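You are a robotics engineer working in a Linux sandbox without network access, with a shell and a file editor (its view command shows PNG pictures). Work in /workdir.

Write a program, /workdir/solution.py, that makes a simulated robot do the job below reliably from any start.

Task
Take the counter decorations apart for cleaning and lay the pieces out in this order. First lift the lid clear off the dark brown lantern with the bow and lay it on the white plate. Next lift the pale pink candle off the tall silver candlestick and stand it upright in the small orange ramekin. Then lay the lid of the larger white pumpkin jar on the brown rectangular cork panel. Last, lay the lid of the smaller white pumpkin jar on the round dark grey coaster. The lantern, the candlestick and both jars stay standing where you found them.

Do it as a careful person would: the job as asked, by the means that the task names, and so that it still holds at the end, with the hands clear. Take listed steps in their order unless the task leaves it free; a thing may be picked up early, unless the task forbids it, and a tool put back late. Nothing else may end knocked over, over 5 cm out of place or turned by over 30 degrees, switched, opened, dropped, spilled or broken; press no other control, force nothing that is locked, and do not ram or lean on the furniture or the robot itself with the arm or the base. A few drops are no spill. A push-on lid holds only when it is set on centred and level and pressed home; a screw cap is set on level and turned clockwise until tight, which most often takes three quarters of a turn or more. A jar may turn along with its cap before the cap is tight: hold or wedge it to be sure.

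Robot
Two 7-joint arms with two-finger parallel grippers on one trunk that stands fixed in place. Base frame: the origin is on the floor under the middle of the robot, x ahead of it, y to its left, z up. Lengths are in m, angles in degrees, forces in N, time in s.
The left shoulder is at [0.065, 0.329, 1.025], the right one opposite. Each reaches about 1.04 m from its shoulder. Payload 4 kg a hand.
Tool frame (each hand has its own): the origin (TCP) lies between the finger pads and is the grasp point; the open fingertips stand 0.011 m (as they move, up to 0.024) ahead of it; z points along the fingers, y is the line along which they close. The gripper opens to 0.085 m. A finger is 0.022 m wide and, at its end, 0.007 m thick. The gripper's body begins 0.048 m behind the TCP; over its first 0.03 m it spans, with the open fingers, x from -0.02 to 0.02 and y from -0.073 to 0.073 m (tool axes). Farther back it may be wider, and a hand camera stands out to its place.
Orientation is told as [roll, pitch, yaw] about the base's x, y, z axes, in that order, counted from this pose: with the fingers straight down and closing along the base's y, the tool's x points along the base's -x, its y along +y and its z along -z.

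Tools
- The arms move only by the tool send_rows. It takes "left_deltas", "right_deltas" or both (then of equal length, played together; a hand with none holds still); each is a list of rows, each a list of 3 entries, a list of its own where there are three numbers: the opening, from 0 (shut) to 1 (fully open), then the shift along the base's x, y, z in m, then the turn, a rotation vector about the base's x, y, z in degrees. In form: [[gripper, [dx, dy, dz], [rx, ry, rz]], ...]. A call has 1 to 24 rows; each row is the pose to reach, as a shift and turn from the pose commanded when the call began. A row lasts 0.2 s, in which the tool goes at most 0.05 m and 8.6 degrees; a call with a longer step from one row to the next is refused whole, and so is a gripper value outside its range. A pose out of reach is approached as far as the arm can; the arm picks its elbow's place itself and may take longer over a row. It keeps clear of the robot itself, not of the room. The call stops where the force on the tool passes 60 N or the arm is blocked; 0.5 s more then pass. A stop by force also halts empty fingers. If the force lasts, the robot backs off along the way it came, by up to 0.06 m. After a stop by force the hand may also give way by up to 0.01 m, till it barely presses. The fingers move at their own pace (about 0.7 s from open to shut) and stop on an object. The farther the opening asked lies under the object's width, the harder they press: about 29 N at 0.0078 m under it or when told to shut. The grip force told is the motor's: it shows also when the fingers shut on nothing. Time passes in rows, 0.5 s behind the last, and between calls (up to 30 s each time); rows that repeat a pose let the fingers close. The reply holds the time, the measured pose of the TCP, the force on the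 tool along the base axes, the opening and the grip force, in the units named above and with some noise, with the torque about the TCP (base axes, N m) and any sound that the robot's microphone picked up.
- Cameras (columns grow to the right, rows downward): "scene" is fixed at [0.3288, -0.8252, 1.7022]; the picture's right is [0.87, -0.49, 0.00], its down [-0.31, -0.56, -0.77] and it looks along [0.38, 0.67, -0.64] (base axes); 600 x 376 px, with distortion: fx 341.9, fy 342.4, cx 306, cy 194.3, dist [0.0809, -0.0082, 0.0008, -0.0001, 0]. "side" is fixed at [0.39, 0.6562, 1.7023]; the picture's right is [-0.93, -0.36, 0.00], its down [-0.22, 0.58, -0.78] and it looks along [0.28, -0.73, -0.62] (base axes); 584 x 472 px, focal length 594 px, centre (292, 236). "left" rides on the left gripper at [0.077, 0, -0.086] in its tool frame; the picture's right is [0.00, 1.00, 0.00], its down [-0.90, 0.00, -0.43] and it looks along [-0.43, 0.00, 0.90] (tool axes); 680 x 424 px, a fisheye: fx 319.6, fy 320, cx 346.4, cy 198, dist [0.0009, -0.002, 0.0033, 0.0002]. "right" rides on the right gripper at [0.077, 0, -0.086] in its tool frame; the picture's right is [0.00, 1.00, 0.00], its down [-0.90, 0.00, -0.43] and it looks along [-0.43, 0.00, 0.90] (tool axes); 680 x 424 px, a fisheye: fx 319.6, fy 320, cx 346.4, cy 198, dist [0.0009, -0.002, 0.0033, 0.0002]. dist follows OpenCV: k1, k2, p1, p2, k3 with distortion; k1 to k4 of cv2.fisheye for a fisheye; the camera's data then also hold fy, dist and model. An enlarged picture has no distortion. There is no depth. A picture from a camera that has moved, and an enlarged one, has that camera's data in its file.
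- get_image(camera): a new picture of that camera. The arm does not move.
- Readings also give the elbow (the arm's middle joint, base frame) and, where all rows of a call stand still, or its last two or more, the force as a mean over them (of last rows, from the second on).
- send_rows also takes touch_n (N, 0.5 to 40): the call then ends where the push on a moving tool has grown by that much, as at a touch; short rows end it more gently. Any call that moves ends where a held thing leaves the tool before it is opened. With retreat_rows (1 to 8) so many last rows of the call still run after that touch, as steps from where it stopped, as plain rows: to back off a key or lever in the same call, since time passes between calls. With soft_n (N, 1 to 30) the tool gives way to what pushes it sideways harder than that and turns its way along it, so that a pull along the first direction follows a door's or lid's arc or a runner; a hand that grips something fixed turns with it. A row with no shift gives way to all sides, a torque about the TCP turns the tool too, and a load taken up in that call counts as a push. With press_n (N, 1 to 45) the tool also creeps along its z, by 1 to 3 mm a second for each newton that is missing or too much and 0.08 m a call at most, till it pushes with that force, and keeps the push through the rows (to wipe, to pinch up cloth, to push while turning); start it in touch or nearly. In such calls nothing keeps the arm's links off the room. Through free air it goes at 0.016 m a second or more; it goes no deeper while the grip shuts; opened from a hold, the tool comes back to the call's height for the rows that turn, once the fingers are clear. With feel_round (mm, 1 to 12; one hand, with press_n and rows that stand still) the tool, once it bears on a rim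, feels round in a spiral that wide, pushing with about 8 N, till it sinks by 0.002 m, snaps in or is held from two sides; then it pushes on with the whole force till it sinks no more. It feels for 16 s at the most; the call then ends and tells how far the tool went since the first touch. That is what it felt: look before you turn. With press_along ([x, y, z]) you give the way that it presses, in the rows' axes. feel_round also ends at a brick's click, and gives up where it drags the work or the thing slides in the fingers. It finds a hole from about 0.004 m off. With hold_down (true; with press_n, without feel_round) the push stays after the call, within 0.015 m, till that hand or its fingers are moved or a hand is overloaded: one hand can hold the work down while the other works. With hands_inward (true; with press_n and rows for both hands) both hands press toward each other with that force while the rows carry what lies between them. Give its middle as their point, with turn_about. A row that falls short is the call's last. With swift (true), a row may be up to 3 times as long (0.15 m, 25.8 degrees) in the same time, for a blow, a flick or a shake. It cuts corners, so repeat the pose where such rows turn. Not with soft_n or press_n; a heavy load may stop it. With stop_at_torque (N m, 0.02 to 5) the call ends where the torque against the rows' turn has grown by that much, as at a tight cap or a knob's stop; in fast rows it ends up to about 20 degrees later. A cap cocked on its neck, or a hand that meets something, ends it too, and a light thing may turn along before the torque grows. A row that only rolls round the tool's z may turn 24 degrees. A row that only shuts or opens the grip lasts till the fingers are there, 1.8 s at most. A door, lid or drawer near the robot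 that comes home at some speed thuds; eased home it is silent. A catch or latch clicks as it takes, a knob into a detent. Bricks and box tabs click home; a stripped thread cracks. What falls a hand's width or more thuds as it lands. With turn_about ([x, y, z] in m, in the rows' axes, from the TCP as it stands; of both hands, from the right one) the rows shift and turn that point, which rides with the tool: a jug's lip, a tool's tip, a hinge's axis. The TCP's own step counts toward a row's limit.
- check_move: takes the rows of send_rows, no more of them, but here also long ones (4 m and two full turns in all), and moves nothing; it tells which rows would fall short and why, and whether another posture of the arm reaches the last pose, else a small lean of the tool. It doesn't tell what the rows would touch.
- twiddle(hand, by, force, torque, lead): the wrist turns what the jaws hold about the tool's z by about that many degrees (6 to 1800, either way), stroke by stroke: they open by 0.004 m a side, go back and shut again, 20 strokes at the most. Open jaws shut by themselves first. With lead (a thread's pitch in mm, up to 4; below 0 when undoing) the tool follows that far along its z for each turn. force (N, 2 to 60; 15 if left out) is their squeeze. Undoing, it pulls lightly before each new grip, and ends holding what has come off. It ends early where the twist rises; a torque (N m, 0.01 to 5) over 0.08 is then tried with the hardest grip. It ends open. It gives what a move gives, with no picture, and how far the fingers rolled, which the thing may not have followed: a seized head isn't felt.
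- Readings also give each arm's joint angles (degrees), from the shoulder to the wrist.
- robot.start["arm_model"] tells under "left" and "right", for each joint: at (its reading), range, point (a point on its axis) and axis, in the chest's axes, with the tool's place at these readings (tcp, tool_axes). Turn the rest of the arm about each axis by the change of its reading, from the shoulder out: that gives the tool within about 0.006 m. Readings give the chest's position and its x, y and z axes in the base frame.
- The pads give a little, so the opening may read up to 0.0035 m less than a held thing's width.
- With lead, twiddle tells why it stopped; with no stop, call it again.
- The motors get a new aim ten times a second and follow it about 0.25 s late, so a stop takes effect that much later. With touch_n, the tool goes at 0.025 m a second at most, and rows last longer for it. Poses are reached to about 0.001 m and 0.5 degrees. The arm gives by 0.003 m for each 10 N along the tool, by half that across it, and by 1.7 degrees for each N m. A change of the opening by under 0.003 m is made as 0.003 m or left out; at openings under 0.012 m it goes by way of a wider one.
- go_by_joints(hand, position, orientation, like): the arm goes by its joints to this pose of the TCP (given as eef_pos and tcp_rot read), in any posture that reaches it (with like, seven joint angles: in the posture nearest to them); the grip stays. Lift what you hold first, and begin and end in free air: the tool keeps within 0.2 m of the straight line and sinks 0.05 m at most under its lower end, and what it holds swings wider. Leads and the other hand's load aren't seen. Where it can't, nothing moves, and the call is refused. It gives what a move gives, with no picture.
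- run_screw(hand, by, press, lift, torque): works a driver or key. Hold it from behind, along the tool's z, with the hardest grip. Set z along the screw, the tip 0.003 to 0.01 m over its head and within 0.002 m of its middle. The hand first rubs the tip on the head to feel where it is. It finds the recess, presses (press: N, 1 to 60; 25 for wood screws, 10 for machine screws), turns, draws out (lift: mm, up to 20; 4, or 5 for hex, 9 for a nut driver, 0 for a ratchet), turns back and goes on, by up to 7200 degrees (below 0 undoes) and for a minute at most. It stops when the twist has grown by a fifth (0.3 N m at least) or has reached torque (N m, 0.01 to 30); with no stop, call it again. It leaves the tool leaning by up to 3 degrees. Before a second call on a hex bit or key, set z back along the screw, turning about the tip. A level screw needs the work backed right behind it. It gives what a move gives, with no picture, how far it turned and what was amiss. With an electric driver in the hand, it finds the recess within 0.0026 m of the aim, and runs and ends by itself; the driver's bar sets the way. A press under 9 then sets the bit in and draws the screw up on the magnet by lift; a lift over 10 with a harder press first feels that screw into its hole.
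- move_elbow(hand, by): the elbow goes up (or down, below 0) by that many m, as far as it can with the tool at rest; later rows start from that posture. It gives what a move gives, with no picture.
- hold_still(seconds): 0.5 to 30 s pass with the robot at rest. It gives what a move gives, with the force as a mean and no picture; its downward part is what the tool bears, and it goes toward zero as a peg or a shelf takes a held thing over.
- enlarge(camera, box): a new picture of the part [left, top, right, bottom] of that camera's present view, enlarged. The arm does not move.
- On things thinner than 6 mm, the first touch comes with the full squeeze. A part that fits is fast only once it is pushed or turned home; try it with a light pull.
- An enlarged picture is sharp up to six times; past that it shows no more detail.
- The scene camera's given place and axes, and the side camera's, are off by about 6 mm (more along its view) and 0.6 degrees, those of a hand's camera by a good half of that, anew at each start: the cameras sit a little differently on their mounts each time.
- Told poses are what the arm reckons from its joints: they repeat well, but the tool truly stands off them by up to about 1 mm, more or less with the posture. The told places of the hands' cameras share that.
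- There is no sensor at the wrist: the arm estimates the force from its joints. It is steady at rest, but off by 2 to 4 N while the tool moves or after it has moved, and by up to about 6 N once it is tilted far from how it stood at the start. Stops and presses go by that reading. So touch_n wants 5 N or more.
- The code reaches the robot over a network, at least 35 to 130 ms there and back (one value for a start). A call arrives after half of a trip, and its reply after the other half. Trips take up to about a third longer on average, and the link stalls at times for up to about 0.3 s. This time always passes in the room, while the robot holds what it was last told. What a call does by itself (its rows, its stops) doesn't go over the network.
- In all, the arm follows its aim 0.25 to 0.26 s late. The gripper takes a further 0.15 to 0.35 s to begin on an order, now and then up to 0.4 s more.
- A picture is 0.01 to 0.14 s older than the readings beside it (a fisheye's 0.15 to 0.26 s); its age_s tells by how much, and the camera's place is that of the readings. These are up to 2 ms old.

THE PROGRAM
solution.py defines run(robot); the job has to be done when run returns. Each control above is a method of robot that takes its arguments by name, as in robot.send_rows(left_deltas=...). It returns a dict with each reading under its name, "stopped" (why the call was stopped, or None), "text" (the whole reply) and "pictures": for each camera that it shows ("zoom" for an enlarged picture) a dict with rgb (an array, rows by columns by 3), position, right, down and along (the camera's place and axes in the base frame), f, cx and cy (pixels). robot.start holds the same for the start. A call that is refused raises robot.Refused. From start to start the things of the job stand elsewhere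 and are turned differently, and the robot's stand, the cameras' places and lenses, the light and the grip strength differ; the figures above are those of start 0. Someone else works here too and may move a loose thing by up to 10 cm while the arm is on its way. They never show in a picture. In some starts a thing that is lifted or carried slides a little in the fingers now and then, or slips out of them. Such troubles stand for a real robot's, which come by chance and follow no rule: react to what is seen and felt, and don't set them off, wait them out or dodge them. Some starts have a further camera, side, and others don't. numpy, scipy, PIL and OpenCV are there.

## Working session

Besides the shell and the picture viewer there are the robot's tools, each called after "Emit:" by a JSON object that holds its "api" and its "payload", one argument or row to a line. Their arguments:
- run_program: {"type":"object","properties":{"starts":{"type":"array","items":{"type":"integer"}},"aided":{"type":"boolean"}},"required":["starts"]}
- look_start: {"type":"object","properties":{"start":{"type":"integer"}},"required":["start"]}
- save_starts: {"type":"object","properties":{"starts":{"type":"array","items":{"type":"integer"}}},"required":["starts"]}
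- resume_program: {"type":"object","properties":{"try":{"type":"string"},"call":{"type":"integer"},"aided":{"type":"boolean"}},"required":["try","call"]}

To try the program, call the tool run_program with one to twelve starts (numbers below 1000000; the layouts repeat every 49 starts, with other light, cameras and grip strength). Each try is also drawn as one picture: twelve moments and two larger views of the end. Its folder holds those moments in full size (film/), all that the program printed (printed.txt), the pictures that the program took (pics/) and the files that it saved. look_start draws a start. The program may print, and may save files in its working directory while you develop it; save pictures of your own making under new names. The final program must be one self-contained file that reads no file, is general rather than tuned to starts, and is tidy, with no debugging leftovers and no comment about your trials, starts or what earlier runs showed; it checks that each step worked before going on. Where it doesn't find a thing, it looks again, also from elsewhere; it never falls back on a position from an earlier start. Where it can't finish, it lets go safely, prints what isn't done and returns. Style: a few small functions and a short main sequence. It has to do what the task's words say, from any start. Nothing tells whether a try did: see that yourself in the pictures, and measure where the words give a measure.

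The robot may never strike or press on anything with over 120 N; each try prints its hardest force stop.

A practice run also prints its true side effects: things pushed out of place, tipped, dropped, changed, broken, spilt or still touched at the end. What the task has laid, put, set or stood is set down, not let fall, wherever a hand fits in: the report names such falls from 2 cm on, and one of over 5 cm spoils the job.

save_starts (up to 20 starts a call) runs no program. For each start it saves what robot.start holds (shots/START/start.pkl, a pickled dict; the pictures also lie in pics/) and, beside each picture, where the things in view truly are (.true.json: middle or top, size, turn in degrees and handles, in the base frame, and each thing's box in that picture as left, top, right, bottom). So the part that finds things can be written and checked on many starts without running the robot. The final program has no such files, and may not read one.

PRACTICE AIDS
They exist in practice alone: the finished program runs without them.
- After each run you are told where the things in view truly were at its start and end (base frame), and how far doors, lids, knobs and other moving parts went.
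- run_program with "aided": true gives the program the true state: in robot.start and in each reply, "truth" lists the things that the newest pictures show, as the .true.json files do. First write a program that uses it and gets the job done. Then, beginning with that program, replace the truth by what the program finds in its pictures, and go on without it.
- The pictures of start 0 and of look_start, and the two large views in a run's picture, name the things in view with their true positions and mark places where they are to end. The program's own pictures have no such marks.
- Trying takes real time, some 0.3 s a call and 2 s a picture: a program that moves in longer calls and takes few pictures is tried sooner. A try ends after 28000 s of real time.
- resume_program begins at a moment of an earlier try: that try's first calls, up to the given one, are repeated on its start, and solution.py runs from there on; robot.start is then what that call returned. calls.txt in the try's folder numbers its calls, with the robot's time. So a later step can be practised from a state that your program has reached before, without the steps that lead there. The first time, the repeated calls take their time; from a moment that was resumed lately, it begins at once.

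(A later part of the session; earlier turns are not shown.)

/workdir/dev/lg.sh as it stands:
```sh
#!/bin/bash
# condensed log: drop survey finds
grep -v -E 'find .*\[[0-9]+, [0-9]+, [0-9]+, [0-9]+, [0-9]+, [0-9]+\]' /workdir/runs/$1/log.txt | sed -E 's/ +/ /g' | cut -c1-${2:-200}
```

Emit:
{"api": "run_program", "payload": {
  "starts": [29,30],
  "aided": true
}}

```text
start 29: the program ran to its end; ended at 624 s after 261 calls; force stops 0; side effects: none; picture: runs/034_start29/film.png
truly, at the start (base frame, m): lantern lid middle [0.62, 0.2, 1.154], turned -90.0 degrees; side plate middle [0.6, -0.02, 0.925], turned -90.0 degrees; mauve cone candle middle [0.62, 0.37, 1.265], turned -90.0 degrees; orange ramekin middle [0.799, 0.268, 0.938], turned -20.0 degrees; large pumpkin jar lid middle [0.88, -0.13, 1.131], turned -90.0 degrees; blistered cork panel middle [0.62, -0.21, 0.922], turned 0.0 degrees; small pumpkin jar lid middle [0.85, -0.345, 1.111], turned -90.0 degrees; slate coaster middle [0.598, -0.405, 0.918], turned -29.0 degrees; silver candlestick middle [0.62, 0.37, 1.065], turned -90.0 degrees; brown candle lantern middle [0.612, 0.2, 1.057], turned -90.0 degrees; sewing basket lid middle [0.629, -0.64, 1.094], turned to -0.0 degrees (shut 0.0, open 100.0); home catalogue middle [0.618, 0.643, 0.991], turned -96.0 degrees; home catalogue middle [0.619, 0.624, 0.952], turned -86.0 degrees; home catalogue middle [0.63, 0.633, 0.979], turned -90.0 degrees; home catalogue middle [0.632, 0.626, 0.967], turned -89.0 degrees; wicker sewing basket middle [0.63, -0.64, 0.997], turned -90.0 degrees
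truly, at the end (base frame, m): lantern lid middle [0.6, -0.02, 0.952], turned -89.0 degrees; side plate middle [0.6, -0.02, 0.925], turned -90.0 degrees; mauve cone candle middle [0.799, 0.265, 0.969], turned -61.0 degrees; orange ramekin middle [0.799, 0.268, 0.938], turned -20.0 degrees; large pumpkin jar lid middle [0.622, -0.21, 0.961], turned -113.0 degrees; blistered cork panel middle [0.62, -0.21, 0.922], turned 0.0 degrees; small pumpkin jar lid middle [0.601, -0.403, 0.953], turned -126.0 degrees; slate coaster middle [0.599, -0.404, 0.918], turned -29.0 degrees; silver candlestick middle [0.62, 0.37, 1.065], turned -90.0 degrees
truly, parts that move: sewing basket lid turns from 0 (shut) to 100 (open) degrees: -0 at the start, -0 to -0 on the way, -0 at the end; baking cabinet top drawer slides from 0 (shut) to 420 (open) mm: 0 at the start, 0 to 0 on the way, 0 at the end; china cupboard right door turns from 0 (shut) to 100 (open) degrees: 0 at the start, 0 to 0 on the way, 0 at the end
Trouble: there is no room for the left hand.
Trouble: there is no room for the left hand.
Trouble: there is no room for the left hand.

start 30: the program ran to its end; ended at 1106 s after 468 calls; force stops 0; side effects: pumpkin jar lid was dropped, not set down; picture: runs/034_start30/film.png
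truly, at the start (base frame, m): lantern lid middle [0.62, 0.2, 1.154], turned -90.0 degrees; side plate middle [0.6, -0.02, 0.925], turned -90.0 degrees; mauve cone candle middle [0.62, 0.37, 1.265], turned -90.0 degrees; orange ramekin middle [0.812, 0.266, 0.938], turned -1.0 degrees; large pumpkin jar lid middle [0.88, -0.13, 1.131], turned -90.0 degrees; blistered cork panel middle [0.62, -0.21, 0.922], turned 0.0 degrees; small pumpkin jar lid middle [0.85, -0.345, 1.111], turned -90.0 degrees; slate coaster middle [0.673, -0.42, 0.918], turned -25.0 degrees; silver candlestick middle [0.62, 0.37, 1.065], turned -90.0 degrees; brown candle lantern middle [0.612, 0.2, 1.057], turned -90.0 degrees; sewing basket lid middle [0.629, -0.64, 1.094], turned to -0.0 degrees (shut 0.0, open 100.0); home catalogue middle [0.618, 0.643, 0.991], turned -96.0 degrees; home catalogue middle [0.619, 0.624, 0.952], turned -86.0 degrees; home catalogue middle [0.63, 0.633, 0.979], turned -90.0 degrees; home catalogue middle [0.632, 0.626, 0.967], turned -89.0 degrees; wicker sewing basket middle [0.63, -0.64, 0.997], turned -90.0 degrees
truly, at the end (base frame, m): lantern lid middle [0.601, -0.019, 0.952], turned -89.0 degrees; side plate middle [0.6, -0.02, 0.925], turned -90.0 degrees; mauve cone candle middle [0.814, 0.264, 0.969], turned -67.0 degrees; orange ramekin middle [0.812, 0.266, 0.938], turned -1.0 degrees; large pumpkin jar lid middle [0.625, -0.208, 0.961], turned -114.0 degrees; blistered cork panel middle [0.62, -0.21, 0.922], turned 0.0 degrees; small pumpkin jar lid middle [0.702, -0.456, 0.943], turned -28.0 degrees; slate coaster middle [0.671, -0.421, 0.918], turned -25.0 degrees; silver candlestick middle [0.62, 0.37, 1.065], turned -90.0 degrees
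truly, parts that move: sewing basket lid turns from 0 (shut) to 100 (open) degrees: -0 at the start, -0 to -0 on the way, -0 at the end; baking cabinet top drawer slides from 0 (shut) to 420 (open) mm: 0 at the start, 0 to 0 on the way, 0 at the end; china cupboard right door turns from 0 (shut) to 100 (open) degrees: 0 at the start, 0 to 0 on the way, 0 at the end; kitchen scale tare button slides from 0 (shut) to 2 (open) mm: -0 at the start, -0 to -0 on the way, -0 at the end
Trouble: the right arm fell short: stopped in row 6 (right hand): the held thing left the tool; the commanded pose is now the measured one.
Trouble: the small lid is not to be seen.
Trouble: the small lid is not to be seen.
Trouble: the small lid is not to be seen.
Trouble: the small lid is not to be seen.
Trouble: there is no room for the right hand.
Not done: the small lid has not been laid out on the coaster.
```

```bash
cd /workdir/dev && ./lg.sh 034_start29 190 | head -120
```

```text
 25 24 choose left lantern lid [-0.464 24. ] gap 0.032
 25 25 travel left [ 0.621 0.202 1.261 -0.464 24. ] gap 0.047
 28 25 confirm lantern lid 7 ok q 0.52 err [ 0.1 -0.3 0. ]
 31 25 HOLD lantern lid [-0.0171 -0.0009 0.035 ] tilt 0.0 w 0.0433 0.0433 tcp [ 0.6415 0.199 1.2389 -0.2595 23.9001]
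 31 25 choose left plate [0. 0. 0. 0.] gap 0.020
 31 26 travel left [ 0.601 -0.018 1.029 0. 24. ] minx 0.60 maxz 1.25 gap 0.016
 31 26 carry 22/26 21/28 19/28 16/26 12/24 8/20 5/16 3/11 0/5
 32 26 choose right None [62.744 25. 0.31 ] gap 0.034
 32 27 travel right [ 0.503 -0.207 0.984 62.744 79. ] gap 0.034
 35 27 watch plate [8] share 1.07 err [-0.6 -0. 0. ]
 38 27 stopped stopped in row 11 (left hand): the force on the tool changed by as much as was a
 38 27 touch True dz 2.3 w 0.0433
 40 27 choose right None [71.617 25. 0.286] gap 0.032
 40 28 travel right [ 0.54 -0.2 0.988 71.617 79. ] gap 0.032
 43 28 watch lantern lid [9] share 1.88 err [ 0.7 5.1 -2. ]
 43 29 travel right [ 0.3 -0.33 1.3 0. 60. ] gap 0.031
 45 30 travel left [ 0.3 0.33 1.3 0. 60. ] gap 0.044
 48 31 choose right candle [40.491 76.565] gap 0.044
 48 31 travel right [ 0.554 0.315 1.323 40.491 76.565] gap 0.056
 51 31 confirm candle 10 ok q 0.44 err [1. 0.8 0. ]
 54 31 HOLD candle [-0.0164 -0.0004 0. ] tilt 1.0 w 0.025 0.025 tcp [ 0.6232 0.3721 1.332 40.2641 76.5035]
 54 32 choose right ramekin [71.132 -0.458 0. -0. ] gap 0.012
 54 33 travel right [ 0.801 0.272 1.051 71.132 76.107] minx 0.62 maxz 1.33 gap 0.032
 54 33 carry 21/35 17/34 13/32 10/30 7/27 5/25 4/22 4/19 4/15 2/11 0/7
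 55 33 choose left None [-52.66 29.493 0.5 ] gap 0.026
 55 33 travel left [ 0.573 0.566 1.094 -52.66 74.507] gap 0.026
 58 33 watch ramekin [11] share 2.90 err [ 0. -1.4 0. ]
 62 34 stopped stopped in row 14 (right hand): the force on the tool changed by as much as was 
 62 34 touch True dz -0.3 w 0.025
 64 34 choose left None [-54.076 30.305 0.489] gap 0.031
 64 34 travel left [ 0.587 0.559 1.098 -54.076 73.695] gap 0.025
 67 34 watch candle [12] share 1.03 err [ 2.1 -4. 0. ]
 67 34 travel left [ 0.3 0.33 1.3 0. 60. ] gap 0.031
 69 36 travel right [ 0.3 -0.33 1.3 0. 60. ] gap 0.034
 73 37 choose right large lid [-2.495 78. ] gap 0.020
 73 37 travel right [ 0.782 -0.124 1.19 -2.495 78. ] gap 0.045
 76 37 confirm large lid 13 ok q 0.32 err [-1.3 0.4 0. ]
 78 37 MOVED send_rows large lid [ 0.88 -0.13 1.1 -90. 0. 1.131] -> [ 0.88 -0.126 1.099 -90. 4. 1.135] L [ 0.2997 0.3306 1.3006 -0.1529 60.2008] R [ 0.8688 -0.1271 1.1558 -2.688 78.5343]
 79 37 HOLD large lid [-0.0187 -0.001 0.0149] tilt 8.0 w 0.0218 0.0226 tcp [ 0.8703 -0.1312 1.1974 -2.6092 77.9314]
 79 38 choose right cork panel [-26.452 -0.366 -0. -0.001] gap 0.022
 79 39 travel right [ 0.611 -0.203 1.022 -26.452 77.634] minx 0.61 maxz 1.20 gap 0.039
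 79 39 carry 27/23 21/23 16/23 13/22 10/21 8/19 6/16 5/13 3/10 0/5
 80 39 choose left None [-96.116 50.598 0.412] gap 0.026
 80 40 travel left [ 0.644 0.029 1.15 -96.116 53.402] gap 0.026
 83 40 watch cork panel [14] share 1.02 err [-1. -0.2 0. ]
 86 41 stopped stopped in row 10 (right hand): the force on the tool changed by as much as was 
 86 41 touch True dz 3.3 w 0.0215
 88 41 choose left None [-96.607 47.837 0.414] gap 0.028
 88 41 travel left [ 0.648 0.036 1.158 -96.607 56.163] gap 0.027
 91 41 watch large lid [15] share 1.39 err [-1.3 0.8 0. ]
 91 42 travel right [ 0.3 -0.33 1.3 0. 60. ] gap 0.034
 93 44 travel left [ 0.3 0.33 1.3 0. 60. ] gap 0.028
 96 44 choose right small lid [-0.614 78. ] gap 0.028
 96 46 travel right [ 0.753 -0.343 1.17 -0.614 78. ] gap 0.049
 99 46 confirm small lid 16 ok q 0.32 err [0.4 2.7 0. ]
101 46 MOVED send_rows small lid [ 0.85 -0.345 1.08 -90. 0. 1.111] -> [ 0.851 -0.338 1.079 -89. 5. 1.115] L [ 0.2998 0.3309 1.3004 -0.2135 59.9 ] R [ 0.8413 -0.3393 1.1352 -0.6746 78.3234]
102 46 choose right coaster [23.152 -0.867 0. -0. ] gap 0.014
102 47 travel right [ 0.588 -0.403 1.013 23.152 77.133] minx 0.59 maxz 1.19 gap 0.023
102 47 carry 26/21 23/21 19/22 16/22 13/21 10/20 8/17 5/14 3/10 0/4
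103 48 choose left None [-58.863 25. 0.332] gap 0.038
103 49 travel left [ 0.477 -0.205 0.993 -58.863 79. ] gap 0.036
106 49 watch coaster [17] share 0.58 err [-0.8 4.4 0. ]
106 49 choose left None [-45. 28.637 0.492] gap 0.031
106 50 travel left [ 0.337 -0.143 1.084 -45. 75.363] gap 0.023
109 50 watch coaster [18] share 0.60 err [-1.2 3.8 0. ]
109 51 PRINT Trouble: there is no room for the left hand.
109 52 travel left [ 0.3 0.33 1.3 0. 60. ] gap 0.013
112 53 travel right [ 0.841 -0.342 1.182 -0.614 78. ] minx 0.59 maxz 1.19 gap 0.022
112 53 carry 26/4 22/10 19/15 17/18 15/20 14/21 12/22 9/22 5/21 0/21
115 53 stopped stopped in row 13 (right hand): the force on the tool changed by as much as was 
115 53 touch True dz 6.6 w 0.0215
117 54 travel right [ 0.3 -0.33 1.3 0. 60. ] gap 0.044
142 62 choose right small lid [-0.009 78. ] gap 0.029
142 64 travel right [ 0.753 -0.338 1.17 -0.009 78. ] gap 0.049
145 64 confirm small lid 25 ok q 0.33 err [-0.6 2.1 0. ]
147 64 MOVED send_rows small lid [ 0.85 -0.34 1.08 -89. 0. 1.111] -> [ 0.851 -0.334 1.079 -88. 5. 1.114] L [ 0.2998 0.3308 1.2999 -0.0606 60.3004] R [ 0.84 -0.3351 1.1355 0.11 78.5359]
148 64 choose right coaster [23.063 -1.068 0. 0. ] gap 0.013
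148 65 travel right [ 0.588 -0.403 1.014 23.063 76.932] minx 0.59 maxz 1.19 gap 0.024
148 65 carry 26/21 22/21 19/22 16/21 14/21 12/19 10/17 7/14 4/9 0/4
149 65 choose left None [-56.539 25. 0.322] gap 0.030
149 67 travel left [ 0.474 -0.218 0.989 -56.539 79. ] gap 0.030
152 67 watch coaster [26] share 0.59 err [-0.9 2.7 0. ]
152 67 choose left None [-45. 25. 0.286] gap 0.032
152 68 travel left [ 0.463 -0.269 0.974 -45. 79. ] gap 0.030
155 68 watch coaster [27] share 0.58 err [-1.3 3.2 0. ]
155 68 PRINT Trouble: there is no room for the left hand.
155 70 travel left [ 0.3 0.33 1.3 0. 60. ] gap 0.032
159 71 travel right [ 0.84 -0.338 1.182 -0.009 78. ] minx 0.59 maxz 1.19 gap 0.024
159 71 carry 26/4 21/11 18/16 15/19 13/21 11/22 9/22 7/22 4/22 0/21
162 71 stopped stopped in row 11 (right hand): the force on the tool changed by as much as was 
162 71 touch True dz 7.1 w 0.0215
164 72 travel right [ 0.3 -0.33 1.3 0. 60. ] gap 0.044
189 81 choose right small lid [-0.707 78. ] gap 0.028
189 82 travel right [ 0.754 -0.333 1.17 -0.707 78. ] gap 0.049
192 83 confirm small lid 34 ok q 0.33 err [-0. 2.5 0. ]
194 83 MOVED send_rows small lid [ 0.851 -0.336 1.08 -88. 0. 1.111] -> [ 0.852 -0.33 1.078 -86. 6. 1.115] L [ 0.2993 0.3297 1.3002 0.2793 60.2017] R [ 0.8415 -0.3302 1.1352 -0.7942 78.1355]
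195 83 choose right coaster [-45.048 -0.667 -0. 0. ] gap 0.014
195 84 travel right [ 0.594 -0.394 1.013 -45.048 77.333] minx 0.59 maxz 1.18 gap 0.040
195 84 carry 26/21 19/21 14/21 11/20 9/18 7/16 6/13 4/10 2/7 0/4
196 84 choose left None [-93.792 42.229 0.499] gap 0.019
196 85 travel left [ 0.619 -0.074 1.172 -93.792 61.771] gap 0.057
199 86 watch coaster [35] share 0.59 err [ 0.4 -0.9 0. ]
199 86 choose left None [-45. 62.566 0.418] gap 0.028
199 86 travel left [ 0.46 -0.266 1.201 -45. 41.434] gap 0.029
202 87 watch coaster [36] share 0.41 err [14.2 50.6 0. ]
202 87 PRINT Trouble: there is no room for the left hand.
202 90 travel left [ 0.3 0.33 1.3 0. 60. ] gap 0.027
205 91 travel right [ 0.842 -0.333 1.182 -0.707 78. ] minx 0.59 maxz 1.19 gap 0.037
205 91 carry 26/4 22/11 18/16 15/20 12/22 9/22 6/22 4/22 2/21 0/21
208 91 stopped stopped in row 14 (right hand): the force on the tool changed by as much as was 
208 91 touch True dz 4.8 w 0.0215
210 93 travel right [ 0.3 -0.33 1.3 0. 60. ] gap 0.046
235 101 choose right small lid [-0.553 78. ] gap 0.028
235 102 travel right [ 0.755 -0.329 1.17 -0.553 78. ] gap 0.049
238 103 confirm small lid 43 ok q 0.33 err [0.9 3.6 0. ]
240 103 MOVED send_rows small lid [ 0.851 -0.332 1.08 -86. 0. 1.111] -> [ 0.853 -0.325 1.078 -82. 7. 1.115] L [ 0.3004 0.3293 1.3003 0.2 59.8 ] R [ 0.8432 -0.3259 1.1357 -0.6754 78.4245]
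241 103 choose right coaster [-46.052 -0.859 0. 0. ] gap 0.014
241 104 travel right [ 0.594 -0.396 1.014 -46.052 77.141] minx 0.59 maxz 1.20 gap 0.038
241 104 carry 26/21 22/22 18/22 16/22 13/22 11/20 9/18 7/15 4/10 0/4
242 104 choose left None [-93.91 41.875 0.5 ] gap 0.017
```

```bash
cd /workdir/dev && ./lg.sh 034_start30 190 | grep -n -E 'HOLD|MOVED|SOUND|PRINT|stopped|carry|touch|find|confirm|watch' | tail -60
```

```text
10: 35 27 watch plate [8] share 1.19 err [1.3 1.6 0. ]
11: 38 27 stopped stopped in row 12 (left hand): the force on the tool changed by as much as was a
12: 38 27 touch True dz 2.3 w 0.0433
15: 43 27 watch lantern lid [9] share 1.67 err [ 5. 6. -1.]
20: 51 31 confirm candle 10 ok q 0.42 err [1.1 0.7 0. ]
21: 54 31 HOLD candle [-0.0176 0.0004 -0.0005] tilt 0.0 w 0.0248 0.0248 tcp [ 0.6232 0.3722 1.332 40.5 76.7 ]
24: 54 32 carry 22/35 18/33 15/31 12/29 9/27 7/25 6/23 5/20 4/16 2/12 0/7
27: 58 33 watch ramekin [11] share 2.76 err [2.2 0.2 0. ]
28: 62 33 stopped stopped in row 13 (right hand): the force on the tool changed by as much as was 
29: 62 33 touch True dz 0.8 w 0.0244
32: 67 34 watch candle [12] share 0.99 err [1. 2. 0.]
37: 76 37 confirm large lid 13 ok q 0.34 err [-0.8 0.6 0. ]
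38: 78 37 MOVED send_rows large lid [ 0.88 -0.13 1.1 -90. 0. 1.131] -> [ 0.88 -0.127 1.1 -89. 6. 1.137] L [ 0.3 0.3301 1.3001 -0.1729 59.8002] R [ 0.8692 -0.127 1.1574 -2.5238 78.2633]
39: 79 37 HOLD large lid [-0.0182 -0.0003 0.0141] tilt 8.0 w 0.0216 0.022 tcp [ 0.8711 -0.1305 1.1958 -2.4954 77.6387]
42: 79 38 carry 27/22 21/23 16/23 12/22 9/20 6/18 5/15 3/12 2/8 0/5
45: 83 40 watch cork panel [14] share 1.01 err [ 2.9 -0.3 0. ]
46: 86 40 stopped stopped in row 11 (right hand): the force on the tool changed by as much as was 
47: 86 40 touch True dz 1.4 w 0.0216
50: 91 41 watch large lid [15] share 1.44 err [2.9 0.1 0. ]
55: 99 46 confirm small lid 16 ok q 0.34 err [ 1.1 -0.8 0. ]
58:102 47 carry 19/21 16/21 12/22 8/22 5/21 3/18 2/13 0/4
59:103 47 HOLD small lid [-0.2205 0.0489 0.0642] tilt 137.0 w 0.0 0.022 tcp [ 0.6977 -0.3847 1.1729 -12.9243 78.9029]
60:103 47 SOUND ['heard: thud', 'stopped in row 6 (right hand): the held thing left the tool; the commanded pose is now the measured one']
61:103 47 stopped stopped in row 6 (right hand): the held thing left the tool; the commanded pose 
62:103 47 PRINT Trouble: the right arm fell short: stopped in row 6 (right hand): the held thing left the tool; the commanded pose is now the measured one.
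64:104 47 HOLD small lid [-0.2216 0.0693 0.0643] tilt 139.0 w 0.0 0.022 tcp [ 0.6974 -0.3848 1.1731 -12.9224 78.9025]
71:139 64 find small lid [23, 24] reach 0.22 NO q 0.22 err [ 342.7 -380.4 46. ]
77:147 66 find small lid [25, 26] reach 0.22 NO q 0.15 err [-21.2 -1.1 53. ]
83:155 69 find small lid [27, 28] reach 0.22 NO q 0.19 err [-11.9 1.7 53. ]
89:163 72 find small lid [29, 30] reach 0.22 NO q 0.10 err [ 41.9 646.7 46. ]
95:171 76 find small lid [31, 32] reach 0.22 NO q 0.12 err [-17.4 -15.6 46. ]
101:179 80 find small lid [33, 34] reach 0.22 NO q 0.10 err [135.5 482.1 46. ]
107:187 84 find small lid [35, 36] reach 0.22 NO q 0.17 err [-16.1 -1. 53. ]
108:187 84 PRINT Trouble: the small lid is not to be seen.
116:221 100 find small lid [43, 44] reach 0.22 NO q 0.21 err [ 342.7 -380. 46. ]
122:229 102 find small lid [45, 46] reach 0.22 NO q 0.16 err [-17.2 -8. 53. ]
128:237 106 find small lid [47, 48] reach 0.22 NO q 0.18 err [-11.2 2.3 53. ]
134:245 108 find small lid [49, 50] reach 0.22 NO q 0.10 err [ 56.3 635.7 46. ]
140:253 111 find small lid [51, 52] reach 0.22 NO q 0.11 err [-17.5 -15.4 46. ]
146:261 116 find small lid [53, 54] reach 0.22 NO q 0.10 err [113.7 503.8 46. ]
152:269 120 find small lid [55, 56] reach 0.22 NO q 0.17 err [-15.8 -1.4 53. ]
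153:269 120 PRINT Trouble: the small lid is not to be seen.
161:303 136 find small lid [63, 64] reach 0.22 NO q 0.21 err [ 342.8 -380.2 46. ]
167:311 138 find small lid [65, 66] reach 0.22 NO q 0.15 err [-17.1 -8.1 53. ]
173:319 142 find small lid [67, 68] reach 0.22 NO q 0.19 err [-10.4 4.7 53. ]
179:327 145 find small lid [69, 70] reach 0.22 NO q 0.10 err [ 29.6 659. 46. ]
185:335 149 find small lid [71, 72] reach 0.22 NO q 0.12 err [-17.5 -16. 46. ]
191:343 154 find small lid [73, 74] reach 0.22 NO q 0.11 err [174.7 575.3 46. ]
197:351 159 find small lid [75, 76] reach 0.22 NO q 0.18 err [-16.1 -1.7 53. ]
198:351 159 PRINT Trouble: the small lid is not to be seen.
206:385 176 find small lid [83, 84] reach 0.22 NO q 0.22 err [ 344. -380.7 46. ]
212:393 179 find small lid [85, 86] reach 0.22 NO q 0.15 err [-14.1 -8.1 53. ]
218:401 183 find small lid [87, 88] reach 0.22 NO q 0.18 err [-17.4 -6.6 53. ]
224:409 185 find small lid [89, 90] reach 0.22 NO q 0.10 err [ 40.6 645.2 46. ]
230:417 189 find small lid [91, 92] reach 0.22 NO q 0.12 err [-17.7 -16.1 46. ]
236:425 194 find small lid [93, 94] reach 0.22 NO q 0.09 err [143.1 494.5 46. ]
242:433 199 find small lid [95, 96] reach 0.22 NO q 0.17 err [-16.2 -1.4 53. ]
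243:433 199 PRINT Trouble: the small lid is not to be seen.
248:463 213 PRINT Trouble: there is no room for the right hand.
251:468 215 PRINT Not done: the small lid has not been laid out on the coaster.
```

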